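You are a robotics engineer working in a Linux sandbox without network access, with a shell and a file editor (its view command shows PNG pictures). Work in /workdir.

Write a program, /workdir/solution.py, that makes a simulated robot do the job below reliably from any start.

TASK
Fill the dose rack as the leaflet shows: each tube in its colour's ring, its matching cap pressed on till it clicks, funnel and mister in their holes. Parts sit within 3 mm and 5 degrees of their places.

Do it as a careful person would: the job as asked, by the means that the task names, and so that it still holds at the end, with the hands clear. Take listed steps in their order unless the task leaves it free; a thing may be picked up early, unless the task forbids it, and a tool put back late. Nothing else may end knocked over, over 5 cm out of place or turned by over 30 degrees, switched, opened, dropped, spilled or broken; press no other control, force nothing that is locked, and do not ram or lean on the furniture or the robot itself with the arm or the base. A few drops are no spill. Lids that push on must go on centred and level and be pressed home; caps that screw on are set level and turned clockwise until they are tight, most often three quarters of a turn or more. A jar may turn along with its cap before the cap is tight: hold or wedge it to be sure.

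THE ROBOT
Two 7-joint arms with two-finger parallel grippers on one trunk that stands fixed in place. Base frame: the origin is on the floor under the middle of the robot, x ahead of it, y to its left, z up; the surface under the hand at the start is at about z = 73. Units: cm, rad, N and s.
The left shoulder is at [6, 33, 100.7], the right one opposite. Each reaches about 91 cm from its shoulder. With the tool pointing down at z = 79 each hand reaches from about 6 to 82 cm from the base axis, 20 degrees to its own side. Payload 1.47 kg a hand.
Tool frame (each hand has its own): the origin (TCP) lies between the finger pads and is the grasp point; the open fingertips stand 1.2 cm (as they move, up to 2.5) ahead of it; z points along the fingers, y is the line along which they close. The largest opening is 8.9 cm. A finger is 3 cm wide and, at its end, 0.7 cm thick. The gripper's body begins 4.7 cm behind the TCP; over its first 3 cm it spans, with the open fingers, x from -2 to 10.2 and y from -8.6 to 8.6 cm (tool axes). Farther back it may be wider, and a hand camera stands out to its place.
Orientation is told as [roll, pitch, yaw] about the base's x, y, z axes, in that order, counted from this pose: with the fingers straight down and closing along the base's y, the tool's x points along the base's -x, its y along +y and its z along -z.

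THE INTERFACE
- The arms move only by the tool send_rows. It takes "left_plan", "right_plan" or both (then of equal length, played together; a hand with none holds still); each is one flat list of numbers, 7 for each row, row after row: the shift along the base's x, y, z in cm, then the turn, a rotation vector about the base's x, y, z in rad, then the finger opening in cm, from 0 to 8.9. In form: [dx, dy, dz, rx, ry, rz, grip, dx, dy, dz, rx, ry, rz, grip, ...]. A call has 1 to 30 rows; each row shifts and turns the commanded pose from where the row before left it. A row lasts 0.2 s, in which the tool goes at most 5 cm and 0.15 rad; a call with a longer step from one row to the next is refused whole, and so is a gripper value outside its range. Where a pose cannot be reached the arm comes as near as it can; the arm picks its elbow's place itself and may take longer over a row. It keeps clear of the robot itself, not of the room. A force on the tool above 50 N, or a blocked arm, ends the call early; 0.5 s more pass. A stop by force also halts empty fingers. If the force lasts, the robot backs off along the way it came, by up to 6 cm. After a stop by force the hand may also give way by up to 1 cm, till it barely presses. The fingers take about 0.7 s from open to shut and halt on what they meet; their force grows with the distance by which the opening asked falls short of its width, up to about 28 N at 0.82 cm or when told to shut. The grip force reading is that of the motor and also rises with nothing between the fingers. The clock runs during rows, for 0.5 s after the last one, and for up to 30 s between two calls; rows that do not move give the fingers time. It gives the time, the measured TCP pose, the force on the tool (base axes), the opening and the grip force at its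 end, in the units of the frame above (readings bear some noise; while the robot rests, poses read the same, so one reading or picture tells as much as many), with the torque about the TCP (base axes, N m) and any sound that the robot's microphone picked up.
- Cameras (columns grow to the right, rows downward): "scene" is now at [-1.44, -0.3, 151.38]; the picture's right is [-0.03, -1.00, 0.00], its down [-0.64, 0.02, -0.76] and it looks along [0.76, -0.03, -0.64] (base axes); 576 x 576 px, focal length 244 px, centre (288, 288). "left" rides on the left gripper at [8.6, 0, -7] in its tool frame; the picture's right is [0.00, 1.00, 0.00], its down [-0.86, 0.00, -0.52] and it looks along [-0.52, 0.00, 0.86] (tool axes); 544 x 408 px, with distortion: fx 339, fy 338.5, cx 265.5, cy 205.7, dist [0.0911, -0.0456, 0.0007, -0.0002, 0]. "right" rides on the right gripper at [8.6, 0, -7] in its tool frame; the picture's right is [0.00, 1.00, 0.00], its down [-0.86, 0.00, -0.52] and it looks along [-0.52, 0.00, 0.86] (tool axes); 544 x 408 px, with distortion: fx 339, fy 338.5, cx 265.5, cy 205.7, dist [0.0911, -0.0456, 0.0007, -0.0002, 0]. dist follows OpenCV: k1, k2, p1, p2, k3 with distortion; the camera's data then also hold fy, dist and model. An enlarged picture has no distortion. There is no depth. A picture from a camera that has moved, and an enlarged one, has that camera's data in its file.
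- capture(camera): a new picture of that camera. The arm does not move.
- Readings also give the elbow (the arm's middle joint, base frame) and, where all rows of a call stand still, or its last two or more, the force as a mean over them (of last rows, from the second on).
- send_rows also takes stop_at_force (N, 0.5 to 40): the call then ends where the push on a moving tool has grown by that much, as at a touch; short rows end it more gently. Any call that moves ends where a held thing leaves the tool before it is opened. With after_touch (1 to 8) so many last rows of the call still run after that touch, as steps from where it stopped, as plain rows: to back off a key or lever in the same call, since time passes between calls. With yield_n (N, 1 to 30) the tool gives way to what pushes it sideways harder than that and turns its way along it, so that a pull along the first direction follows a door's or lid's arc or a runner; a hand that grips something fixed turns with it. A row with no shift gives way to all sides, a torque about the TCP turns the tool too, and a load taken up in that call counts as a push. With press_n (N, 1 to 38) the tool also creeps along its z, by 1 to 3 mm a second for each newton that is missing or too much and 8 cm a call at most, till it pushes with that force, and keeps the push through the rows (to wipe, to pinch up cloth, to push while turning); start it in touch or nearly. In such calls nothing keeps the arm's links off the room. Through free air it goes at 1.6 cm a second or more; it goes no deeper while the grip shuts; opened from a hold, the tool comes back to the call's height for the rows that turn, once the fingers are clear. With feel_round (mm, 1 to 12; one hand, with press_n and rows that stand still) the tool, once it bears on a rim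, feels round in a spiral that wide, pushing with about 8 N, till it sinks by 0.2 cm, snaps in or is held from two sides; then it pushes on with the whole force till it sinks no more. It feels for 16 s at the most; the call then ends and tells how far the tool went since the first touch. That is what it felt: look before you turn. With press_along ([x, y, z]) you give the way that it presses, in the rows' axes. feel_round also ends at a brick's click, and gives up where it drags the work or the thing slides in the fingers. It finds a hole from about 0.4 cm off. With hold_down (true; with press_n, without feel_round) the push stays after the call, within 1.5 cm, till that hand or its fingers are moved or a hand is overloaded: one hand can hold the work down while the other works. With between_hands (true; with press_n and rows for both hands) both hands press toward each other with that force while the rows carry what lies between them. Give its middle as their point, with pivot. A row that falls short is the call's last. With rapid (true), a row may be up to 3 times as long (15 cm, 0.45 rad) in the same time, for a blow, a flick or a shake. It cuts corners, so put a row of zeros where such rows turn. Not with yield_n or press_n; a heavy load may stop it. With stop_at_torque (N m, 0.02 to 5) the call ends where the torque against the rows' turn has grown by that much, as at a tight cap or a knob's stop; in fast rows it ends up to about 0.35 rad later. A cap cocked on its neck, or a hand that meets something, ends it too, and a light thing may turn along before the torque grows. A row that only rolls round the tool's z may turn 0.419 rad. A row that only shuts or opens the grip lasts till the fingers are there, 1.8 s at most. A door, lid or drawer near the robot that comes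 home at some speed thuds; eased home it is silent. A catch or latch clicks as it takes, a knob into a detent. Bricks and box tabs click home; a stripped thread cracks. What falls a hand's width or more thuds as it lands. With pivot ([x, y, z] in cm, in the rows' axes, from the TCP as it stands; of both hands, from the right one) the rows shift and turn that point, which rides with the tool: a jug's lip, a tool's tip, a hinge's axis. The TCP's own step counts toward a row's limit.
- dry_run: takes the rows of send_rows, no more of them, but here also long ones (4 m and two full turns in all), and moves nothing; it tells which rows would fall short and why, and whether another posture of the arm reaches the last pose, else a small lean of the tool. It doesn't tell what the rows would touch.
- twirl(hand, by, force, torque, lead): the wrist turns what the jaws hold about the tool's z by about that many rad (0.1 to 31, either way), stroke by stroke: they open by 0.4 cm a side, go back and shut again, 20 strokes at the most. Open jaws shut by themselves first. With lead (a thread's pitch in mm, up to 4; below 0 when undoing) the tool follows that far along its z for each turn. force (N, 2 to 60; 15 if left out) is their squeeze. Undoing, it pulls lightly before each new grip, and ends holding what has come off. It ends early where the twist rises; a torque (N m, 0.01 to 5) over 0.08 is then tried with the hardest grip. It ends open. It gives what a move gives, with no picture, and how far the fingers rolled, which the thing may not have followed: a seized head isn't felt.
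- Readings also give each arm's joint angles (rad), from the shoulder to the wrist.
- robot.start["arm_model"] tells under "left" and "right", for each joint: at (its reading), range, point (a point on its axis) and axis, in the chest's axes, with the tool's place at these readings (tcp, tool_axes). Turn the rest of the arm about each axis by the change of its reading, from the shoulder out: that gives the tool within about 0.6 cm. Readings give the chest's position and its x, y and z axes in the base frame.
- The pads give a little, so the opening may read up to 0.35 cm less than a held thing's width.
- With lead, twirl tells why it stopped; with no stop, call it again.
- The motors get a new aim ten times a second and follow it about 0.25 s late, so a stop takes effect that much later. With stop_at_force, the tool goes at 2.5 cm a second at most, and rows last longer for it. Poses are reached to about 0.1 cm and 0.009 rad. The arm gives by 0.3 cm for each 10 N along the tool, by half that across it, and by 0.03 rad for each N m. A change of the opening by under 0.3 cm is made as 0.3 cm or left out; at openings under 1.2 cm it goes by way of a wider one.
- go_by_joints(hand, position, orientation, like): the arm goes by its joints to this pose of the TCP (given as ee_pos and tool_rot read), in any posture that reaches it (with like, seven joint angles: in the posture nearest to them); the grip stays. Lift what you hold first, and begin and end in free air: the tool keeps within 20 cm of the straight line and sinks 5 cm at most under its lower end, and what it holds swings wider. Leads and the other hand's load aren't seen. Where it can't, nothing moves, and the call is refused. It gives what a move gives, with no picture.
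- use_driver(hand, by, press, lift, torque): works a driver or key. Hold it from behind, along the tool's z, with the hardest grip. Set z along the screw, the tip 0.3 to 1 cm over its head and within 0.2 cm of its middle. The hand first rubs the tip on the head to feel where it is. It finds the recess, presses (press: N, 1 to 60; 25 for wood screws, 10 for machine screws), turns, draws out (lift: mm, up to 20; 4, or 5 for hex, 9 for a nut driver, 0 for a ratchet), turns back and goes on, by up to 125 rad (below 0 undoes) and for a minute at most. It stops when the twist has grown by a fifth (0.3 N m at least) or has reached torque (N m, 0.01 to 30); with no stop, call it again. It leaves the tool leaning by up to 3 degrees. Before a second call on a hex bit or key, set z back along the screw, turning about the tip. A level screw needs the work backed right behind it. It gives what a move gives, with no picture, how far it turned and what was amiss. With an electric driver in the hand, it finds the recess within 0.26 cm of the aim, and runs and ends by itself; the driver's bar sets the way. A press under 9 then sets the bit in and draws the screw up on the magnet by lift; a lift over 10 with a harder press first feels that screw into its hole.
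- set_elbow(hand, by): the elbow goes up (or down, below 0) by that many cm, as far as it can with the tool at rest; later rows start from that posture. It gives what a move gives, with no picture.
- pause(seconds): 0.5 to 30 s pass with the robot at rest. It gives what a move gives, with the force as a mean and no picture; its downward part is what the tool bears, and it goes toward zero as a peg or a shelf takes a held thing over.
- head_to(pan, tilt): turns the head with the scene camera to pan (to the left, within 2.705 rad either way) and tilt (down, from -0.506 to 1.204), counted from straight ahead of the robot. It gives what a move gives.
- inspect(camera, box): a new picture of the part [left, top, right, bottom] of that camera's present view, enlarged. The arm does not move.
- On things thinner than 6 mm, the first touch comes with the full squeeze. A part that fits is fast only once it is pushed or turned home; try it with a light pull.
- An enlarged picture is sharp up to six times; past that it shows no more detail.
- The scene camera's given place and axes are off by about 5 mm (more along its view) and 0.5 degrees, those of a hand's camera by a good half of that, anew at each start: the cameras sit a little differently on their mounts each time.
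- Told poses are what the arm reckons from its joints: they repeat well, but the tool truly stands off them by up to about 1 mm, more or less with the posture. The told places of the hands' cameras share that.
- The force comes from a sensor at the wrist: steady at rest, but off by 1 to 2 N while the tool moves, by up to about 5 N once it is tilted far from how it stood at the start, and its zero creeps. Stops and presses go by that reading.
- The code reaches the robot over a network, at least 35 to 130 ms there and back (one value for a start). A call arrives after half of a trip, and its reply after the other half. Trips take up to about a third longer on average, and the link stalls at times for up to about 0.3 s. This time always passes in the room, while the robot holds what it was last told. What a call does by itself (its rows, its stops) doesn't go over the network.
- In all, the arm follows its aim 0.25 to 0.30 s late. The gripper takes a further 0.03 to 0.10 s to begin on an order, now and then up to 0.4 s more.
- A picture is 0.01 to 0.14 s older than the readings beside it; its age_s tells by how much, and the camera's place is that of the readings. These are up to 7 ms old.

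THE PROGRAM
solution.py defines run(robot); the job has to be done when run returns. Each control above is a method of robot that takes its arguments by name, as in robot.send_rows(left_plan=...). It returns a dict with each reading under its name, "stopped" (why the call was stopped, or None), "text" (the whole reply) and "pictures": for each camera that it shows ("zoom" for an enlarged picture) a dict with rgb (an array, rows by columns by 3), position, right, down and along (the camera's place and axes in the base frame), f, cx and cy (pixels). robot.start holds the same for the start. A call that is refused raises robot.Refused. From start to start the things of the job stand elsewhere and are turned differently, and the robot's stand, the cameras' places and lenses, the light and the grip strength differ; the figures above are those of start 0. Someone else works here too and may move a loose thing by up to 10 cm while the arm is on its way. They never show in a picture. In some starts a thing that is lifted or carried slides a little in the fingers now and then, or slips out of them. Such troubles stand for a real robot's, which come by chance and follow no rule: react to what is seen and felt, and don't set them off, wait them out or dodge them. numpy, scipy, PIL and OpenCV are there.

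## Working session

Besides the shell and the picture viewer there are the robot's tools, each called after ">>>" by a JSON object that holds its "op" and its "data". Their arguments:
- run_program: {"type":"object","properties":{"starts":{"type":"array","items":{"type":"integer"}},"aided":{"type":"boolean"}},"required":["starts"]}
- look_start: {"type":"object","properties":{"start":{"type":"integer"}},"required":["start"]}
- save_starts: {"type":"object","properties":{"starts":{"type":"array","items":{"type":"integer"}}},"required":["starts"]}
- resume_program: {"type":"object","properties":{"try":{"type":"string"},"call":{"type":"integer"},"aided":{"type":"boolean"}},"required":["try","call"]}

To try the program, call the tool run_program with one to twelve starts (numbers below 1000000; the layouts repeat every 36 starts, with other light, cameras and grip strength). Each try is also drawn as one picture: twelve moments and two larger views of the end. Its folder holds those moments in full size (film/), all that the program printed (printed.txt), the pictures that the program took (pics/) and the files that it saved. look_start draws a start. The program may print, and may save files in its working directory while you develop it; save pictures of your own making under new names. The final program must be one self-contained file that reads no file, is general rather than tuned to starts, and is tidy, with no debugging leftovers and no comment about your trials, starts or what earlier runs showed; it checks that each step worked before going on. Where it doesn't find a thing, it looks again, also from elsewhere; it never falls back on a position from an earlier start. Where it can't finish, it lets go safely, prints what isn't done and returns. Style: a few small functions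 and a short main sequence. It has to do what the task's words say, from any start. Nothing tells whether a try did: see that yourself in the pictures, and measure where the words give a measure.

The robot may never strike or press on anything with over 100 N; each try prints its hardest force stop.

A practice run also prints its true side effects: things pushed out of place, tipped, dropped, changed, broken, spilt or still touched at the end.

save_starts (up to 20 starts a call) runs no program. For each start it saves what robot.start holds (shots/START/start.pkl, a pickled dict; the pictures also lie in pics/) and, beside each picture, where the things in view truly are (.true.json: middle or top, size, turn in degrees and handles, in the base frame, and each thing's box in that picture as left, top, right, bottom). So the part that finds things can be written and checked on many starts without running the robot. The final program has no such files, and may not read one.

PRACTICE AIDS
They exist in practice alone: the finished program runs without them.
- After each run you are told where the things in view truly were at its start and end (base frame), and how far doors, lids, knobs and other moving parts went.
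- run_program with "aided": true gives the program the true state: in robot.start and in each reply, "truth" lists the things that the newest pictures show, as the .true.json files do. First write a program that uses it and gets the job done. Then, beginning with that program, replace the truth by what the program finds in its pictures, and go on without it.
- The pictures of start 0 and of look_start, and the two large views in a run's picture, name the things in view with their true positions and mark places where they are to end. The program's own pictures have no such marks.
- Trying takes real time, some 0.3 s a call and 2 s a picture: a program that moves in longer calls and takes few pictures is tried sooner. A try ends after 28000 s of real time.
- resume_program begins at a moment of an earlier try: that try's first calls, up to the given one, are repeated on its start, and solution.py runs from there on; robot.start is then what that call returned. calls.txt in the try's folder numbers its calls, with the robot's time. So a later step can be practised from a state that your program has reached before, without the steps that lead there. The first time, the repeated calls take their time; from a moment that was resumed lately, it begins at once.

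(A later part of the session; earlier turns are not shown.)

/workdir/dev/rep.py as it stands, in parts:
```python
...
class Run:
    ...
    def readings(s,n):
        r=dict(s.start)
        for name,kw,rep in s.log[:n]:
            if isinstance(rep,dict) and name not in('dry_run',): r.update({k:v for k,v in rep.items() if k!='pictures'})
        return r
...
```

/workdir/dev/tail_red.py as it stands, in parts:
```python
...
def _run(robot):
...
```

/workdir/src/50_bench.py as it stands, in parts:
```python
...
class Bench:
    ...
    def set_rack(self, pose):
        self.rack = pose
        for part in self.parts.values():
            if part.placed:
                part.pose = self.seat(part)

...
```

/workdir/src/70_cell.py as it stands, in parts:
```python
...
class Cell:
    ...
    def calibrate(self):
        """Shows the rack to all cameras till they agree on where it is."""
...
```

```bash
cd /workdir && cat dev/build.sh && cat dev/tail_red.py && ls src && wc -l src/* && tail -30 runs/036_start1049/log.txt
```

```text
#!/bin/sh
# dev/build.sh [final] : concatenates src into solution.py
cd /workdir; cat src/*.py > solution.py; [ "$1" = final ] || cat ${TAIL:-dev/tail.py} >> solution.py
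python -c "import ast;ast.parse(open('/workdir/solution.py').read())" && wc -l solution.py


# ======== development logging (not in the final program)
import pickle as _pk, time as _tm, traceback as _tb
np.set_printoptions(precision=2, suppress=True, linewidth=200)
_LOG = []; _ST = {'n': 0, 't0': _tm.time(), 'time': 0, 'out': []}
def _say(*a):
    line = f"[{_ST['n']} t{_ST['time']:.0f} r{_tm.time()-_ST['t0']:.0f}] " + ' '.join(str(x) for x in a)
    _ST['out'].append(line)
    if _ST.get('echo'): print(line, flush=True)
def _pp(P):
    if P is None: return 'None'
    z = P[:3, 2]; return f"{P[:3,3]} tilt{np.degrees(np.arccos(np.clip(z[2],-1,1))):.1f} az{np.degrees(np.arctan2(z[1],z[0])):.0f}"
class _Rec:
    def __init__(s, r):
        s.r = r; s.start = r.start; s.Refused = r.Refused
    def __getattr__(s, name):
        def call(**kw):
            _ST['n'] += 1
            if _ST['time'] > 2600: raise KeyboardInterrupt('dev time limit')
            try: rep = getattr(s.r, name)(**kw)
            except s.Refused as e:
                _LOG.append((name, kw, str(e))); _say('REFUSED', name, e); raise
            keep = dict(rep)
            if keep.get('pictures'): keep['pictures'] = {k: {**v, 'rgb': None} for k, v in keep['pictures'].items()}
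            _LOG.append((name, kw, keep)); _ST['time'] = rep.get('time', _ST['time'])
            if 'truth' in rep: _ST['truth'] = rep['truth']
            if name == 'dry_run' and 'fall short' in rep['text'] or name == 'dry_run' and _ST.setdefault('dry', 0) < 2: _ST['dry'] = _ST.get('dry', 0) + 1; _say('   dry', rep['text'][:260].replace('\n', ' | '))
            if name == 'go_by_joints': _say('   UNWIND', kw['hand'], rep[kw['hand'] + '_joint angles'])
            if name == 'send_rows':
                h = 'left' if 'left_plan' in kw else 'right'; o = {k: v for k, v in kw.items() if 'plan' not in k and k != 'press_along'}
                extra = [l[:150] for l in rep['text'].splitlines() if not l.startswith(('time', 'left_', 'right_', 'chest', 'head ', 'truth')) and 'as much as was asked' not in l and 'joints allow' not in l and 'stops so far' not in l]
                if o or rep['stopped'] or extra: _say('   send', h[0], o, 'STOP' if rep['stopped'] else '', rep[h + '_ee_pos'], 'F', rep[h + '_ft_force'], 'o', rep[h + '_opening'], extra)
            return rep
        return call
def _wrap(owner, name, after):
    f = owner[name] if isinstance(owner, dict) else getattr(owner, name)
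    def g(*a, **k):
        r = f(*a, **k); after(r, *a, **k); return r
    if isinstance(owner, dict): owner[name] = g
    else: setattr(owner, name, g)
_G = globals(); _FITS = []
_wrap(_G, 'best_fit', lambda r, *a, **k: _FITS.append(r))
_wrap(Cameras, 'calibrate', lambda r, s, *a: _say('calibrated', _pp(r[0]), 'misfit', round(r[1], 2), {k: (m[:3, 3], 1000 * Rotation.from_matrix(m[:3, :3]).as_rotvec()) for k, m in s.mounts.items()}))
_wrap(Bench, 'find_mat', lambda r, s, v: _say('mat', r, _pp(s.mat), 'rack', _pp(s.rack)))
def _leaf(r, s, v):
    if 'leaf' not in _ST or abs(_ST['leaf'] - s.leaflet).max() > .5: _say('LEAFLET' + ('-MOVED' if _ST['n'] > 45 else ''), _pp(s.leaflet)); _ST['leaf'] = s.leaflet
_wrap(Bench, 'find_leaflet', _leaf)
_wrap(Bench, 'find_part', lambda r, s, v, p: _say('  find', p.name, len(v), _pp(r[0]), round(r[1], 2)))
_wrap(Bench, 'rack_in', lambda r, s, v, d: _say('  rack', v.camera[0], _pp(r[0]), round(r[1], 2)))
_wrap(Bench, 'gone', lambda r, s, v: r and _say('  GONE', v.camera, [p.name for p in r]))
_wrap(Bench, 'refit', lambda r, *a: _ST.update(refit=r))
_wrap(Bench, 'confirm', lambda r, s, v, p: _say('  confirm', r, _pp(_ST['refit'][0]), round(_ST['refit'][1], 2)))
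_wrap(_G, 'next_trip', lambda t, b, a, st: (t or b.left_over(st) or len(st) == 6) and _say('TRIP', ('none', [p.name for p in b.left_over(st)]) if t is None else f"{t.part.name} {t.arm.side} c{t.cost:.1f} beta{np.degrees(np.arctan2(-t.grip[0,2],-t.grip[2,2])):.0f} grip{t.grip[:3,3]} from {_pp(t.part.pose)} stop {_pp(t.stop)}"))
_wrap(_G, 'fetch', lambda r, c, t: _say('  fetch', r, t.arm.opening, _pp(np.linalg.inv(t.grip))))
_wrap(_G, 'measure_grip', lambda r, v, t: _say('  grip', r, *[f"{_pp(np.linalg.inv(t.arm.pose) @ f[0])} {f[1]:.2f} |" for f in _FITS[-2:]]))
_wrap(_G, 'sight_seat', lambda r, c, t: _say('  seat', _pp(r), 'held', _pp(held_pose(t))))
_wrap(_G, 'push_in', lambda r, t, s: _say('  INSERT', r, 'gap', round(gap(t, s), 2), _pp(held_pose(t))))
_wrap(_G, 'as_planned', lambda r, t, s: r or _say('  STRAYED'))
_wrap(_G, 'descend', lambda r, *a: r or _say('  TOUCHED'))
_wrap(Cell, 'travel', lambda r, *a: r or _say('  TRAVELFAIL'))
_wrap(_G, 'set_down', lambda r, c, t: _say('  set down', _pp(t.part.pose)))
_SNAP = {}
_wrap(Cell, '__init__', lambda r, s, robot: _ST.update(cell=s))
def _snap(v, s, name, *a):
    b = _ST['cell'].bench
    _SNAP[_ST['n']] = dict(camera=name, mount=s.mounts[name].copy(), grey=s.greys[name], rack=b.rack, mat=b.mat, leaflet=b.leaflet, parts={p.name: (p.pose, p.placed) for p in b.parts.values()}, trip=_ST.get('trip') and (_ST['trip'].part.name, _ST['trip'].grip, _ST['trip'].take, _ST['trip'].leave))
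_wrap(Cameras, 'look', _snap)
_wrap(_G, 'roll', lambda r, c, t: _say('  ROLL', r))
for _n in ('approach', 'sight_seat', 'set_down'):
    _G[_n] = (lambda f: lambda c, t, *a: (_ST.update(trip=t), f(c, t, *a))[1])(_G[_n])
def _run(robot):
    robot.start.setdefault('pictures', {}).update({c: robot.r.capture(camera=c)['pictures'][c] for c in ('scene', 'left', 'right')})
    cell = Cell(robot)
    b = cell.bench
    b.parts['green tube'].searches = 9
    for name, p in b.parts.items():
        if name.split()[0] not in ('green', 'mister', 'funnel') and name != 'red cap':
            p.placed = True
    assert cell.calibrate()
    work(cell, [['red cap']])
    cell.park()
    print('red cap placed', b.parts['red cap'].placed)
def run(robot):
    try: _run(_Rec(robot))
    except BaseException: _say(_tb.format_exc()); print(_tb.format_exc()[-900:])
    finally:
        if not _ST.get('echo'):
            open('log.txt', 'w').write('\n'.join(_ST['out']) + '\n')
            st = dict(robot.start); _pk.dump((st, _LOG, _SNAP), open('replies.pkl', 'wb'))
00_head.py
10_geometry.py
20_shapes.py
30_vision.py
35_parts.py
40_arms.py
45_cameras.py
50_bench.py
60_plan.py
70_cell.py
80_trips.py
   64 src/00_head.py
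   74 src/10_geometry.py
  170 src/20_shapes.py
  224 src/30_vision.py
   71 src/35_parts.py
  192 src/40_arms.py
   71 src/45_cameras.py
  233 src/50_bench.py
  263 src/60_plan.py
   92 src/70_cell.py
  219 src/80_trips.py
 1673 total
[28 t1332 r63]   rack s [55.33  1.53 76.5 ] tilt0.9 az35 0.84
[28 t1332 r64] mat True [58.71  0.62 74.  ] tilt0.0 az12 rack [55.33  1.53 76.52] tilt0.8 az34
[39 t1356 r91]    UNWIND left [-0.204, -0.536, -0.384, 2.347, -0.201, 1.306, -0.267]
[49 t1375 r114]   rack l [56.32  2.22 77.06] tilt0.2 az67 0.76
[49 t1375 r114]   rack l [56.67  2.9  77.15] tilt0.2 az-11 0.67
[49 t1375 r114]   rack l [56.12  2.79 77.2 ] tilt0.4 az-88 0.7
[49 t1375 r114]   rack r [56.49  2.18 77.72] tilt0.2 az-115 0.66
[49 t1375 r114]   rack r [56.44  2.69 77.74] tilt0.6 az-6 0.71
[49 t1375 r114]   rack r [56.75  2.45 77.63] tilt0.1 az-30 0.74
[49 t1375 r115]   rack s [55.33  1.53 76.5 ] tilt0.9 az35 0.84
[49 t1375 r115] calibrated [56.5   2.46 77.52] tilt0.0 az41 misfit inf {'scene': (array([-0.05, -0.6 , -0.01]), array([10.27, -9.56, -6.94])), 'left': (array([ 0.02, -0.14, -0.45]), array([ 4.11, -2.74,  2.93])), 'right': (array([-0.23,  0.15,  0.26]), array([1.93, 2.17, 1.26]))}
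[53 t1377 r120]   rack s [55.33  1.53 76.51] tilt0.9 az37 0.84
[53 t1377 r121] mat True [58.84  0.63 74.  ] tilt0.0 az12 rack [55.33  1.53 76.52] tilt0.8 az37
[73 t1416 r167]   rack l [56.3   2.16 77.08] tilt0.2 az95 0.76
[73 t1416 r167]   rack l [56.69  2.89 77.19] tilt0.3 az-9 0.68
[73 t1416 r168]   rack l [56.15  2.77 77.24] tilt0.5 az-87 0.7
[73 t1416 r168]   rack r [56.51  2.18 77.71] tilt0.2 az144 0.66
[73 t1416 r168]   rack r [56.51  2.71 77.7 ] tilt0.4 az13 0.71
[73 t1416 r168]   rack r [56.77  2.46 77.65] tilt0.1 az-68 0.73
[73 t1416 r168]   rack s [55.33  1.53 76.51] tilt0.9 az37 0.84
[73 t1416 r169] calibrated [56.53  2.45 77.5 ] tilt0.1 az114 misfit inf {'scene': (array([-0.06, -0.57,  0.04]), array([10.58, -9.32, -6.99])), 'left': (array([-0.03, -0.18, -0.45]), array([ 3.76, -1.1 ,  2.89])), 'right': (array([-0.23,  0.11,  0.27]), array([0.66, 1.72, 1.94]))}
[73 t1416 r169] Traceback (most recent call last):
  File "solution.py", line 1758, in run
    try: _run(_Rec(robot))
         ~~~~^^^^^^^^^^^^^
  File "solution.py", line 1753, in _run
    assert cell.calibrate()
           ~~~~~~~~~~~~~~^^
AssertionError
```

```bash
cd /workdir; ls runs | tail -30
```

```text
029_start1028
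030_start1028
031_start1028
031_start1030
031_start1031
031_start1032
031_start1033
031_start1034
031_start1035
031_start1036
031_start1037
031_start1038
031_start1039
031_start1040
032_start1041
032_start1042
032_start1043
032_start1044
032_start1045
032_start1046
032_start1047
032_start1048
032_start1049
032_start1050
032_start1051
032_start1052
033_start1049
034_start1049
035_start1049
036_start1049
```

```bash
cd /workdir && cat src/70_cell.py src/80_trips.py
```

```text
# ---------------------------------------------------------------- getting about and looking

class Cell:
    """The robot at its bench: it gets about, and keeps what is known of the bench up to date."""

    def __init__(self, robot):
        self.robot, self.readings = robot, dict(robot.start)
        self.arms = [Arm(robot, self.readings, side) for side in ("left", "right")]
        self.cameras, self.bench, self.scene = Cameras(robot), Bench(), None

    def travel(self, arm, goal):
        """Goes up, across over whatever may stand on the table, and down; False if it had to stop."""
        points = arm.points
        if not arm.rise(OVER_ALL):
            return False
        start, end = raised(np.array([arm.pose, goal]), points, OVER_ALL)
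        for limit in (99, 72, 66, 60):
            inner = [shifted(pose, [min(limit - pose[0, 3], 0), 0, 0]) for pose in (start, end)]
            across = raised(arm.path([*inner, end], start=start), points, OVER_ALL)
            if self.bench.leaflet is None or self.bench.clear_of_leaflet(apply(across, points)):
                break
        return arm.follow(np.concatenate([arm.path([start]), across[1:], arm.path([goal], start=end)[1:]]))

    def park(self):
        for arm in self.arms:
            for _ in range(3):
                if arm.is_at(arm.park_pose(), 2):
                    arm.unwind()
                    break
                self.travel(arm, arm.park_pose())

    def look(self, arm):
        view = self.cameras.look(arm.side, self.scene)
        view.shade = HAND_SHADE
        view.fingers = [apply(arm.pose, finger_points(arm.opening, fingertip(arm.opening), .25))]
        return view

    def look_round(self, targets, distance, count):
        """So many views of each of a hand's targets, for one hand after the other."""
        views = []
        for arm, points in zip(self.arms, targets):
            arm.grip = WIDE
            for point in points:
                for pose in viewpoints(Space(self.bench), arm, point, distance, count):
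                    if arm.can_follow([pose]) and self.travel(arm, pose):
                        views.append(self.look(arm))
            self.park()
        return views

    def find_furnishings(self):
        """Finds the rack, the mat and the leaflet; the head turns a little for each new try."""
        for pan in (0, .15, -.15):
            self.readings.update(self.robot.head_to(pan=pan, tilt=.87))
            self.scene = self.cameras.look("scene")
            if self.bench.find_rack(self.scene) and self.bench.find_mat(self.scene):
                self.bench.find_leaflet(self.scene)
                return True
        return False

    def calibrate(self):
        """Shows the rack to all cameras till they agree on where it is."""
        for _ in range(3):
            self.park()
            if not self.find_furnishings():
                continue
            views = [*self.look_round([[self.bench.rack[:3, 3]]] * 2, 26, 3), self.scene]
            racks = [self.bench.rack_in(view, 1)[0] for view in views]
            rack, misfit = self.cameras.calibrate(views, racks, self.bench.footing())
            if misfit < MOST_MISFIT and self.bench.find_mat(self.scene):
                self.bench.set_rack(rack)
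                return True
            self.cameras.mounts = dict.fromkeys(self.cameras.mounts, np.eye(4))
        return False

    def survey(self):
        """Checks that everything is still where it was, and seeks what is not, ever more widely."""
        bench = self.bench
        self.park()
        self.scene = self.cameras.look("scene")
        if not (bench.track_rack(self.scene, .5) or self.find_furnishings()):
            return False
        bench.find_leaflet(self.scene)
        bench.forget(bench.gone(self.scene))
        for earlier, (spots, thresholds) in enumerate(SEARCHES):
            sought = [part for part in bench.parts.values() if part.pose is None and part.searches <= earlier]
            if sought:
                targets = [[np.array([bench.mat[0, 3] + x, y * arm.sign, TABLE]) for x, y in spots]
                           for arm in self.arms]
                bench.find_parts([self.scene, *self.look_round(targets, 42, 1)], sought, thresholds)
        return True


# ---------------------------------------------------------------- handling

def holding(trip):
    return trip.arm.grip == 0 and abs(trip.arm.opening - 2 * trip.part.band[0]) < .4


def set_held(trip, pose, leeway):
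    """Notes that the part in the hand is at this pose, save that the jaws centre it within some leeway."""
    grip = np.linalg.inv(pose) @ trip.arm.pose
    aside = grip[:2, 3] @ grip[:2, 1]
    trip.grip = shifted(grip, -aside * (abs(aside) > leeway) * grip[:3, 1])
    trip.arm.load = apply(np.linalg.inv(trip.grip), trip.part.shape.hull[::7])


def held_pose(trip):
    return trip.arm.pose @ np.linalg.inv(trip.grip)


def let_go(trip, play):
    trip.arm.set_grip(min(max(trip.arm.opening, 2 * trip.part.band[0]) + play, WIDE))
    trip.arm.load = np.empty((0, 3))


def descend(arm, goal, level, force):
    """Goes over the goal at this level, then gently down to it; False if it touched something first."""
    arm.move(raised(goal, arm.points, level), speed=2)
    return arm.move(goal, speed=.5, stop_at_force=force)


def approach(cell, trip, opening):
    """Looks at the part from close by, and brings the fingers to it if all is as planned."""
    arm, part, bench = trip.arm, trip.part, cell.bench
    arm.grip = opening
    lookout = raised(trip.take @ frame([0, 0, -4]), arm.points, OVER_LOOSE)
    if not (cell.travel(arm, lookout) and bench.confirm(cell.look(arm), part)):
        return False
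    takes = shifted(aimed(part.pose, trip.grip, trip.take), np.outer([0, .15, .3, .45], UP))
    points = gripper_points(opening - .3, fingertip(2 * part.band[0]))
    takes = takes[Space(bench, part).cramp(arm, takes, points) < np.inf]
    return len(takes) > 0 and descend(arm, takes[0], OVER_LOOSE, 5) and arm.is_at(takes[0], .4)


def roll(cell, trip):
    """Touches the top of a lying part and strokes across it; the next survey finds where it went."""
    arm = trip.arm
    if not approach(cell, trip, 0):
        return False
    touched = not arm.move(shifted(arm.pose, -1.5 * UP), speed=.25, stop_at_force=3)
    if touched:
        arm.move(shifted(arm.pose, (trip.leave - trip.take)[:3, 3]), speed=.25, press_n=6, press_along=(-UP).tolist())
    arm.move(shifted(arm.pose, UP), speed=.25)
    cell.bench.forget([trip.part])
    return touched


def fetch(cell, trip):
    """Grips the part; False if it is not in the fingers."""
    arm, part = trip.arm, trip.part
    if not approach(cell, trip, 2 * part.band[0] + GRASP_PLAY):
        return False
    arm.set_grip(0)
    if not holding(trip):
        let_go(trip, GRASP_PLAY)
        cell.bench.forget([part])
        return False
    set_held(trip, part.pose, 0)
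    return arm.move(shifted(arm.pose, cell.bench.sidestep(part.cloud)), speed=.5)


def measure_grip(view, trip):
    """Sees how the part sits in the fingers now; False if it is not made out."""
    shape, tool, pose = trip.part.shape, trip.arm.pose, held_pose(trip)
    axes = tool[:3, :3]
    view.screen([])
    steady, match = best_fit([view], shape, pose[None], [.3, .2, .15, .005, .01, .005], axes)
    slides = grid(steps(-1, 1, .5), [0], steps(-1, 2, .5), [0], steps(-.45, .45, .15), [0])
    poses = nudged(pose, slides @ np.kron(np.eye(2), axes.T), apply(tool, 1.5 * UP))
    slid, better = best_fit([view], shape, promising(view, shape, poses, 12), [.5, .2, .5, .01, .1, .01], axes)
    pose, match = (slid, better) if better > match + .03 + .08 * distance(shape, steady, slid) else (steady, match)
    if match > .07:
        set_held(trip, pose, .22)
    return match > .07


def sight_seat(cell, trip):
    """Measures the held part and its place in one picture; gives that place, or None."""
    bench, part, view = cell.bench, trip.part, cell.look(trip.arm)
    if not measure_grip(view, trip):
        return None
    part.pose = held_pose(trip)
    rack, share = bench.rack_in(view, .12)
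    if share < .4:
        return None
    tube = bench.tube_of(part)
    if tube is None:
        return rack @ part.slot
    view.screen(bench.clouds(tube) + view.fingers)
    poses = fit([view], tube.shape, (rack @ tube.slot)[None], [.06, .06, .01, .004, .004, .004], reaches=(.3, .15, .08))
    if agreement(view, tube.shape, poses)[0] < .3:
        return bench.forget([tube])
    return poses[0] @ np.linalg.inv(tube.slot) @ part.slot


def gap(trip, seat):
    """How far the held part still is from its seat, along the way in."""
    return (held_pose(trip)[:3, 3] - seat[:3, 3]) @ seat[:3, 2]


def over(trip, seat, height):
    """The tool's pose that holds the part so far out of its seat."""
    return aimed(seat @ frame(height * UP), trip.grip, trip.leave)


def as_planned(trip, seat):
    """Whether the gripper will be where room for it was found, when the part is seated."""
    points = trip.arm.points[trip.arm.points[:, 2] > -11]
    return np.linalg.norm(apply(over(trip, seat, 0), points) - apply(trip.leave, points), axis=1).max() < 1


def press(trip, seat, force, **options):
    rows = np.tile([0, 0, 0, 0, 0, 0, trip.arm.grip], (8, 1))
    trip.arm.send(rows, press_n=force, press_along=(-seat[:3, 2]).tolist(), **options)


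def push_in(trip, seat):
    """Lowers the held part into its seat by feel, and presses a cap till it clicks; True if it is home."""
    arm, part = trip.arm, trip.part
    arm.sounds = ""
    arm.move(over(trip, seat, part.sunk + .3), over(trip, seat, -.9), speed=.3, stop_at_force=4)
    if holding(trip) and abs(gap(trip, seat) - part.sunk) < .4:
        press(trip, seat, 8, feel_round=4)
    if holding(trip) and .3 < gap(trip, seat) < part.sunk - .3:
        press(trip, seat, 10)
    for force in (16, 27, 38):
        if not (holding(trip) and -.8 < gap(trip, seat) < .45):
            break
        if not part.is_cap:
            return True
        press(trip, seat, force)
        if "snap" in arm.sounds:
            return True
    return "snap" in arm.sounds


def insert(cell, trip):
    """Brings the held part to its place, measuring from above and again from close by; True if it is home."""
    arm, part = trip.arm, trip.part
    if not cell.travel(arm, raised(trip.leave, arm.points, OVER_ALL)):
        return False
    seat = sight_seat(cell, trip)
    if seat is None or not as_planned(trip, seat) or not descend(arm, over(trip, seat, part.sunk + .6), OVER_ALL, 4):
        return False
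    seat = sight_seat(cell, trip)
    if seat is None or not as_planned(trip, seat):
        return False
    home = push_in(trip, seat)
    if arm.force @ seat[:3, 2] > 7:
        press(trip, seat, 3)    # eases off, or the hand would spring forward once it lets go
    if not home:
        arm.move(shifted(arm.pose, (part.sunk + 1 - gap(trip, seat)) * seat[:3, 2]), speed=.5)
    return home


def set_down(cell, trip):
    """Sets the held part on the table, as gently as a touch."""
    arm = trip.arm
    if holding(trip) and cell.travel(arm, raised(trip.leave, arm.points, OVER_ALL)):
        measure_grip(cell.look(arm), trip)
    leave = aimed(trip.stop, trip.grip, trip.leave)
    if holding(trip) and descend(arm, shifted(leave, .6 * UP), OVER_ALL, 3):
        arm.move(shifted(arm.pose, -6 * UP), speed=.25, stop_at_force=3)
    lost = not holding(trip)
    let_go(trip, GRASP_PLAY)
    trip.part.pose = cell.bench.settled(trip.part, held_pose(trip))
    if lost:
        cell.bench.forget([trip.part])


def deliver(cell, trip):
    """Takes the held part where the trip leads; plans anew if that fails, and last puts it back."""
    arm, part, bench = trip.arm, trip.part, cell.bench
    planned, back = trip, replace(trip, leave=trip.take, stop=part.pose)
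    for attempts_left in (2, 1, 0):
        if trip.stop is not None:
            break
        if insert(cell, trip):
            part.placed, part.pose = True, bench.seat(part)
            let_go(trip, RELEASE_PLAY)
            return True
        back.grip, takes = trip.grip, [(arm, trip.grip[None], np.zeros(1), arm.pose[None])]
        trip = holding(trip) and attempts_left and Planner(bench, cell.arms, part).best(takes) or back
    set_down(cell, trip)
    return trip is planned


def work(cell, stages):
    """Makes trips till these stages are done. Parts for which there is no trip are sought afresh, once."""
    bench = cell.bench
    for _ in range(2):
        while cell.survey() and (trip := next_trip(bench, cell.arms, stages)):
            centre = trip.part.centre
            trip.part.trips += 1
            if not (roll(cell, trip) if trip.rolls else fetch(cell, trip) and deliver(cell, trip)):
                trip.part.failures.append((centre, trip.take))
        if not bench.left_over(stages):
            break
        for part in bench.left_over(stages):
            bench.forget([part])
            part.failures.clear()


def run(robot):
    cell = Cell(robot)
    if cell.calibrate():
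        for count in range(len(STAGES)):
            work(cell, STAGES[:count + 1])
    cell.park()
    names = [part.name for part in cell.bench.left_over(STAGES)]
    print("Not done: " + ", ".join(names) if names else "The rack is filled.")
```

```bash
cd /workdir && cat src/45_cameras.py src/50_bench.py
```

```text
# ---------------------------------------------------------------- cameras

class Cameras:
    """Takes pictures, and learns how each camera truly sits and how it sees colours."""

    def __init__(self, robot):
        self.robot = robot
        self.mounts = {name: np.eye(4) for name in ("scene", "left", "right")}
        self.greys = {}

    def zoom(self, name, box):
        return self.robot.inspect(camera=name, box=[int(v) for v in box])["pictures"]["zoom"]

    def picture(self, name):
        first = self.robot.start["pictures"][name]
        height, width = first["rgb"].shape[:2]
        if name != "scene":
            return self.zoom(name, [0, 0, width, height])
        side = min(int(.6 * first["f"]), width // 3)
        left, top = (width - 3 * side) // 2, (height - side) // 2
        tiles = [self.zoom(name, [left + i * side, top, left + (i + 1) * side, top + side]) for i in range(3)]
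        return {**tiles[0], "rgb": np.hstack([tile["rgb"] for tile in tiles])}

    def look(self, name, reference=None):
        """A new view. A camera's first one sets its colours: by the table, or by another view."""
        picture = self.picture(name)
        if name not in self.greys:
            raw = View(name, picture, np.eye(4), 1.)
            pixels = grid(*(np.arange(10, size * .6 if reference else size, 10) for size in raw.size))
            spots = raw.on_level(pixels, TABLE)
            if reference:
                theirs = reference.project(spots)[0]
                ratios = (raw.sample(pixels) / (reference.sample(theirs) + 1e-3))[reference.inside(theirs)]
            else:
                ratios = raw.sample(pixels)[(spots[:, 0] < 43) & (abs(spots[:, 1]) < 35)]
            self.greys[name] = np.median(ratios, 0)
        return View(name, picture, self.mounts[name], self.greys[name])

    def calibrate(self, views, racks, footing):
        """Sets the mounts so that all views agree on the rack, and it stands on its footing.

        Gives the rack's pose and the worst misfit in pixels.
        """
        names = list(self.mounts)
        marks = []
        for view, rack in zip(views, racks):
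            found = match_edges(view, RACK, rack[None], .1)
            good = (found.quality[0] > .6) & (RACK.edge_table[:, 6] != PAINTS["walnut"][0])
            normals = found.normals[0, good]
            pixels = view.project(found.points[0, good])[0] + normals * found.offsets[0, good, None]
            marks.append((RACK.edge_table[good, :3], normals, pixels))

        def misses(x, wobble):
            twists = x[:24].reshape(4, 6) * [MOUNT_SPREAD[name] for name in names + ["rack"]]
            for name, twist in zip(names, twists):
                self.mounts[name] = frame(twist[:3], turn(twist[3:]))
            rack = nudged(racks[-1], twists[3], racks[-1][:3, 3])
            result = []
            for view, (points, normals, pixels), shift in zip(views, marks, x[24:].reshape(-1, 3) * wobble):
                view.pose = view.told @ self.mounts[view.camera]
                result.append(np.sum((view.project(apply(rack, points) + shift)[0] - pixels) * normals, 1))
            return rack, result

        def costs(x):
            rack, result = misses(x, ARM_WOBBLE)
            return np.concatenate([*result, x, [15 * (np.sort(apply(rack, RACK_FEET)[:, 2])[2] - footing)]])

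        rack, result = misses(least_squares(costs, np.zeros(24 + 3 * len(views)), loss="soft_l1").x, 0)
        return rack, max(np.median(abs(r)) if len(r) > 30 else np.inf for r in result)


# ---------------------------------------------------------------- the bench

def painted_pixels(view, paint, pitch):
    pixels = grid(*(np.arange(4, size - 4, pitch) for size in view.size))
    return pixels[likeness(view.sample(pixels), PAINTS[paint]) > .6]


def on_table(points):
    return (points[:, 0] > 15) & (points[:, 0] < 98) & (abs(points[:, 1]) < 72)


def margin_within(board, pose, points):
    return np.min(board.half - abs(apply(np.linalg.inv(pose), points)[..., :2]), -1)


def distance(shape, a, b):
    """The most by which a point of a shape's axis differs between two poses."""
    ends = [[0, 0, 0], 2 * shape.middle]
    return np.linalg.norm(apply(a, ends) - apply(b, ends), axis=-1).max(-1)


def find_board(view, shape, paint, z, yaws, spread):
    """Seeks a board round the middle of its paint, which other things of that colour may draw aside."""
    points = view.on_level(painted_pixels(view, paint, 6), z)
    points = points[on_table(points)]
    if not len(points):
        return None, 0
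    spots = np.median(points, 0) + grid(*(steps(-r, r, 1) for r in 6 + shape.half / 3), [0])
    poses = frame(spots[:, None], turn(np.outer(yaws, UP))).reshape(-1, 4, 4)
    reaches = shape.half.max() / np.array([5, 5, 10, 10, 20, 30])
    poses = fit([view], shape, promising(view, shape, poses, 20), spread, reaches=reaches)
    return best_fit([view], shape, poses, spread)


class Bench:
    """What is known of the things on the table."""

    def __init__(self):
        self.parts = all_parts()
        self.rack = self.mat = self.leaflet = None

    def known(self):
        return [part for part in self.parts.values() if part.pose is not None]

    def left_over(self, stages):
        return [self.parts[name] for stage in stages for name in stage if not self.parts[name].placed]

    def clouds(self, *without):
        fixed = [apply(pose, shape.hull) for pose, shape in ((self.rack, RACK), (self.leaflet, LEAFLET))
                 if pose is not None and shape not in without]
        return fixed + [part.cloud for part in self.known() if part not in without]

    def level(self, points):
        ground = TABLE + MAT_THICKNESS * (margin_within(MAT, self.mat, points) > 0)
        return np.where(margin_within(RACK, self.rack, points) > 0, self.rack[2, 3], ground)

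    def footing(self):
        """The level of the rack's upper two feet; the others may stand beside the mat."""
        return TABLE + MAT_THICKNESS * (margin_within(MAT, self.mat, apply(self.rack, RACK_FEET)) > 0).any()

    def open_ground(self, points):
        """Whether points lie over the table and not in or behind the leaflet."""
        _, across, ahead = apply(np.linalg.inv(self.leaflet), points).T
        return on_table(points) & ((abs(across) > LEAFLET.half[1]) | (ahead > 2))

    def set_rack(self, pose):
        self.rack = pose
        for part in self.parts.values():
            if part.placed:
                part.pose = self.seat(part)

    def clear_of_leaflet(self, points):
        along, across, ahead = np.moveaxis(apply(np.linalg.inv(self.leaflet), points), -1, 0)
        return ((abs(across) > LEAFLET.half[1] + 3) | (along > LEAFLET.half[0] + 3) | (ahead > 2)).all()

    def sidestep(self, points):
        """A shift that draws a thing out from under the leaflet's edge, if it lies there."""
        _, across, ahead = apply(np.linalg.inv(self.leaflet), points).T
        caught = ((abs(across) < LEAFLET.half[1] + 1) & (ahead < 0)).any()
        return caught * (UP + np.sign(across.mean()) * self.leaflet[:3, 1])

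    def pending(self, stage):
        """The parts of one of the leaflet's stages that can be worked on now."""
        return [part for part in self.left_over([stage]) if part.pose is not None and part.trips < MOST_TRIPS
                and (self.tube_of(part) is None or self.tube_of(part).placed)]

    def tube_of(self, part):
        return self.parts[part.name.replace("cap", "tube")] if part.is_cap else None

    def seat(self, part):
        return self.rack @ part.slot

    def forget(self, parts):
        for part in parts:
            part.pose, part.placed, part.searches = None, False, 0

    def rack_in(self, view, doubt):
        """The rack's pose by one picture, within about so many cm of where it was, and how well it agrees."""
        view.screen(self.clouds(RACK) + view.fingers)
        ticks = steps(-doubt, doubt, 1) if doubt >= 1 else [0]
        poses = fit([view], RACK, shifted(self.rack, grid(ticks, ticks, [0])),
                    doubt * np.array([1, 1, .5, .02, .02, .05]))
        shares = agreement(view, RACK, poses)
        return poses[np.argmax(shares)], shares.max()

    def find_rack(self, view):
        view.screen([])
        pose, match = find_board(view, RACK, "walnut", TABLE + MAT_THICKNESS + RACK_HEIGHT,
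                                 np.arange(72) * np.pi / 36, [2, 2, .3, .03, .03, .2])
        if match > .1:
            self.set_rack(pose)
        return match > .1 and self.track_rack(view, 1)

    def track_rack(self, view, doubt):
        pose, share = self.rack_in(view, doubt)
        if share > .55 and np.linalg.norm(apply(pose, RACK.hull) - apply(self.rack, RACK.hull), axis=1).max() > .4:
            self.set_rack(pose)
        return share > .55

    def find_mat(self, view):
        view.screen([])
        self.mat, match = find_board(view, MAT, "mat", TABLE + MAT_THICKNESS, steps(-.12, .12, .03),
                                     [6, 6, .01, 1e-4, 1e-4, .1])
        return match > .15

    def find_leaflet(self, view):
        """Finds the leaflet, which leans back behind the mat, in a picture rid of its print and shading."""
        view.screen(self.clouds(LEAFLET))
        plain = copy(view)
        plain.rgb = np.minimum(cv2.morphologyEx(view.rgb, cv2.MORPH_CLOSE, np.ones((5, 5))), 1.4)
        leaning = self.mat @ frame([27, 0, 12.2], turn([0, -np.pi / 3, 0]))
        poses = shifted(leaning, grid(steps(-4, 5, .5), steps(-20, 20, .5), [0]))
        self.leaflet = best_fit([plain], LEAFLET, promising(plain, LEAFLET, poses, 30), [2, 2, .01, .001, .001, .1])[0]

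    def guesses(self, view, part):
        """Likely poses of a part anywhere in a picture, however it may rest."""
        scale = view.f / (view.eye[2] - TABLE) * .7
        pixels = painted_pixels(view, part.paint, .6 * scale)
        if part.is_grey:
            pixels = pixels[view.stands_out(pixels, scale)]
        if part.paint == "metal":
            pixels = pixels[self.open_ground(view.on_level(pixels, TABLE)) & view.sees(pixels, 999)]
        for tilt in part.tilts:
            rests = part.rests(tilt, 16)
            marks = apply(rests, [part.mark * UP])
            spots = view.on_level(pixels, marks[0, 0, 2] + self.rack[2, 3])
            for _ in range(2):
                spots = view.on_level(pixels, marks[0, 0, 2] + np.maximum(self.level(spots), self.mat[2, 3]))
            spots = view.on_level(pixels, marks[0, 0, 2] + self.level(spots))
            spots = spots[self.open_ground(spots) & view.sees(*view.project(spots))]
            on_rack = margin_within(RACK, self.rack, spots) > -1.5
            for some, keep in ((spots[~on_rack], 6), (spots[on_rack], 3)):
                yield promising(view, part.shape, shifted(rests[:, None], some - marks).reshape(-1, 4, 4), keep)

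    def settled(self, part, pose):
        """The nearest pose in which a part rests flat on the ground."""
        axis, centre = pose[:3, 2], apply(pose, part.shape.middle)
        tilt = min(part.tilts, key=lambda tilt: abs(tilt - angle_between(axis, UP)))
        spot = frame([*centre[:2], self.level(centre)], turn(np.arctan2(axis[1], axis[0]) * UP))
        return spot @ part.rests(tilt, 1)[0]

    def clashes(self, part, poses):
        """Whether the part would be inside another one, a stud of the mat or the table, at these poses."""
        clouds = apply(poses, part.shape.hull[::3])
        inside = sum(other.shape.contains(apply(np.linalg.inv(other.pose), clouds))
                     for other in self.known() if other is not part) + np.zeros(clouds.shape[:2])
        to_studs = np.linalg.norm(apply(poses, [part.shape.middle]) - apply(self.mat, STUD_CENTRES), axis=-1)
        return (inside.mean(1) > .03) | (to_studs.min(1) < 1.4) | (clouds[..., 2].min(1) < TABLE - .4)

    def refit(self, views, part, poses):
        """The best fit near these poses: flat on the ground, unless the pictures say otherwise."""
        poses = fit(views, part.shape, poses, part.unrest)
        matches = score(views, part.shape, poses)[0] * ~self.clashes(part, poses)
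        loose, loose_match = poses[np.argmax(matches)], matches.max()
        flat, match = best_fit(views, part.shape, self.settled(part, loose)[None], [.7, .7, .03, .003, .003, .1])
        cloud = apply(flat, part.shape.hull)
        possible = np.mean(self.level(cloud) > cloud[:, 2] + .3) < .02 and not self.clashes(part, flat[None])[0]
        pose, match = (flat, match) if possible and match > .87 * loose_match else (loose, loose_match)
        return raised(pose, part.shape.hull, min(self.level(cloud).min(), TABLE + MAT_THICKNESS)), match

    def find_part(self, views, part):
        """The pose that best explains the pictures, on the table or fallen into its own place.

        The ring of its own colour counts as a blind spot, since it may pass for the part.
        """
        rings = [apply(self.rack, circle(2.1, 0, 40) + [*centre, 0])
                 for colour, centre in RINGS.items() if colour == part.paint]
        for view in views:
            view.screen(self.clouds(part) + view.fingers + [(ring + view.eye) / 2 for ring in rings])
        poses = np.vstack([poses for view in views for poses in self.guesses(view, part)])
        loose = self.refit(views, part, poses) if len(poses) else (None, 0)
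        seated = best_fit(views, part.shape, self.seat(part)[None], [.05, .05, .05, .005, .005, .005])
        return seated if seated[1] > .9 * loose[1] else loose

    def find_parts(self, views, parts, thresholds):
        """Finds the plainest first, so that it is known what hides the rest."""
        for least in thresholds:
            for part in parts:
                if part.pose is None:
                    pose, match = self.find_part(views, part)
                    if match > least:
                        part.pose = pose
                        part.placed = not part.is_cap and distance(part.shape, pose, self.seat(part)) < .3
        for part in parts:
            part.searches += part.pose is None

    def confirm(self, view, part):
        """Measures a part by a close view; False if it or something near it is not where it was."""
        view.screen(self.clouds(part) + view.fingers)
        poses = shifted(part.pose, grid([-.7, 0, .7], [-.7, 0, .7], [0]))
        pose, match = self.refit([view], part, poses)
        gone = [part]
        if match > (.55 if part.is_grey else .35):
            part.pose = pose
            gone = self.gone(view)
        self.forget(gone)
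        return not gone

    def gone(self, view):
        """The parts that a picture should show where they were, and does not; the head checks the clicked caps."""
        result = []
        for part in self.known():
            clicked = part.placed and part.is_cap
            if (view.camera == "scene" or not clicked) and view.inside(view.project(part.centre)[0]):
                view.screen(self.clouds(part) + view.fingers)
                pose = fit([view], part.shape, part.pose[None], np.multiply(part.unrest, .4), reaches=(.5, .2, .1))
                match, sight = score([view], part.shape, pose)
                least = .3 if clicked or part.is_grey and not part.placed else .08
                if sight[0] > .6 and (match[0] < least or distance(part.shape, pose[0], part.pose) > 1.2):
                    result.append(part)
        return result
```

```bash
cd /workdir && python - <<'E'
import pickle, numpy as np
st, log, snap = pickle.load(open('runs/033_start1049/replies.pkl','rb'))
last = {}
for n in sorted(snap):
    s = snap[n]; last[s['camera']] = s
print({k:(v['mount'].round(4)[:3,3], v['grey']) for k,v in last.items()})
s = snap[max(snap)]
print(s['rack'].round(3), s['mat'].round(3), s['leaflet'].round(3))
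txt = "_CAL = " + repr({k:(v['mount'].tolist(), np.asarray(v['grey']).tolist()) for k,v in last.items()}) + "\n_FUR = " + repr([s[k].tolist() for k in ('rack','mat','leaflet')]) + "\n"
t = open('dev/tail_red.py').read()
t = t.replace("def _run(robot):", txt + "def _run(robot):")
t = t.replace("    assert cell.calibrate()\n", """    for k, (m, g) in _CAL.items():
        cell.cameras.mounts[k] = np.array(m); cell.cameras.greys[k] = np.array(g)
    b.mat, b.leaflet = np.array(_FUR[1]), np.array(_FUR[2]); b.set_rack(np.array(_FUR[0]))
    cell.readings.update(robot.head_to(pan=0, tilt=.87))
""")
open('dev/tail_red2.py','w').write(t)
E
TAIL=dev/tail_red2.py dev/build.sh; tail -5 runs/032_start1049/calls.txt
```

```text
{'scene': (array([ 0.1383, -0.3896,  0.0112]), array([109.75595 , 111.434235, 103.74213 ], dtype=float32)), 'left': (array([-0.0606, -0.1489, -0.4533]), array([116.342834, 119.12735 , 113.84567 ], dtype=float32)), 'right': (array([-0.2161,  0.1147,  0.2437]), array([121.15906, 127.26631, 127.08086], dtype=float32))}
[[ 1.0000e+00 -4.0000e-03 -0.0000e+00  5.6477e+01]
 [ 4.0000e-03  1.0000e+00  1.0000e-03  2.4710e+00]
 [ 0.0000e+00 -1.0000e-03  1.0000e+00  7.7501e+01]
 [ 0.0000e+00  0.0000e+00  0.0000e+00  1.0000e+00]] [[ 1.0000e+00 -4.0000e-03 -0.0000e+00  6.0650e+01]
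 [ 4.0000e-03  1.0000e+00  0.0000e+00  2.3910e+00]
 [ 0.0000e+00 -0.0000e+00  1.0000e+00  7.3988e+01]
 [ 0.0000e+00  0.0000e+00  0.0000e+00  1.0000e+00]] [[ 5.0000e-01 -9.0000e-03 -8.6600e-01  8.5915e+01]
 [ 4.0000e-03  1.0000e+00 -8.0000e-03  9.5390e+00]
 [ 8.6600e-01  1.0000e-03  5.0000e-01  8.6196e+01]
 [ 0.0000e+00  0.0000e+00  0.0000e+00  1.0000e+00]]
1768 solution.py
1023 2016.8 s dry_run
1024 2019.4 s send_rows
1025 2019.5 s inspect
1026 2023.7 s send_rows
1027 2025.2 s go_by_joints
```

>>> {"op": "resume_program", "data": {"try": "032_start1049", "call": 703}}

```text
start 1049: the program ran to its end; ended at 1508 s after 103 calls; force stops 0; side effects: none; picture: runs/037_start1049/film.png
truly, at the start (base frame, cm): walnut dose rack middle [56.5, 2.5, 75.7], turned -90.0 degrees; red dose tube middle [71.1, -17.1, 78.2], turned 126.0 degrees; yellow dose tube middle [70.4, -2.1, 78.2], turned 170.0 degrees; blue dose tube middle [82.4, -23.0, 74.8], turned -2.0 degrees; pink dose tube middle [72.1, 11.6, 78.2], turned 141.0 degrees; green dose tube middle [65.0, 48.4, 77.2], turned -171.0 degrees; purple dose tube middle [81.6, -17.4, 74.8], turned 86.0 degrees; orange dose tube middle [72.2, -9.8, 78.2], turned -72.0 degrees; white dose tube middle [63.2, 35.0, 78.2], turned -136.0 degrees; bean funnel middle [66.0, -37.7, 76.8], turned 60.0 degrees; bean mister middle [63.6, 42.5, 77.8], turned -37.0 degrees; red tube cap middle [46.3, 36.0, 75.0], turned 158.0 degrees; yellow tube cap middle [39.9, -17.5, 74.0], turned 113.0 degrees; blue tube cap middle [52.5, 37.4, 75.0], turned -93.0 degrees; pink tube cap middle [54.3, -35.3, 75.0], turned 50.0 degrees; green tube cap middle [46.9, -18.7, 75.0], turned -84.0 degrees
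truly, at the end (base frame, cm): walnut dose rack middle [56.5, 2.5, 75.7], turned -90.0 degrees; red dose tube middle [53.5, 14.1, 79.5], turned -132.0 degrees; yellow dose tube middle [53.5, 8.4, 79.5], turned -161.0 degrees; blue dose tube middle [53.6, 2.8, 79.5], turned -43.0 degrees; pink dose tube middle [53.5, -3.0, 79.5], turned -162.0 degrees; green dose tube middle [82.1, 85.6, 74.8], turned 66.0 degrees; purple dose tube middle [59.5, 8.4, 79.5], turned 101.0 degrees; orange dose tube middle [59.6, 2.6, 79.5], turned 20.0 degrees; white dose tube middle [59.6, -2.9, 79.5], turned -147.0 degrees; bean funnel middle [66.0, -37.7, 76.8], turned 60.0 degrees; bean mister middle [63.6, 42.5, 77.8], turned -37.0 degrees; red tube cap middle [53.5, 14.1, 84.0], turned -11.0 degrees; yellow tube cap middle [53.5, 8.4, 84.0], turned 177.0 degrees; blue tube cap middle [53.6, 2.8, 84.0], turned 145.0 degrees; pink tube cap middle [53.5, -3.0, 84.0], turned 27.0 degrees; green tube cap middle [46.9, -18.7, 75.0], turned -84.0 degrees
red cap placed True
```

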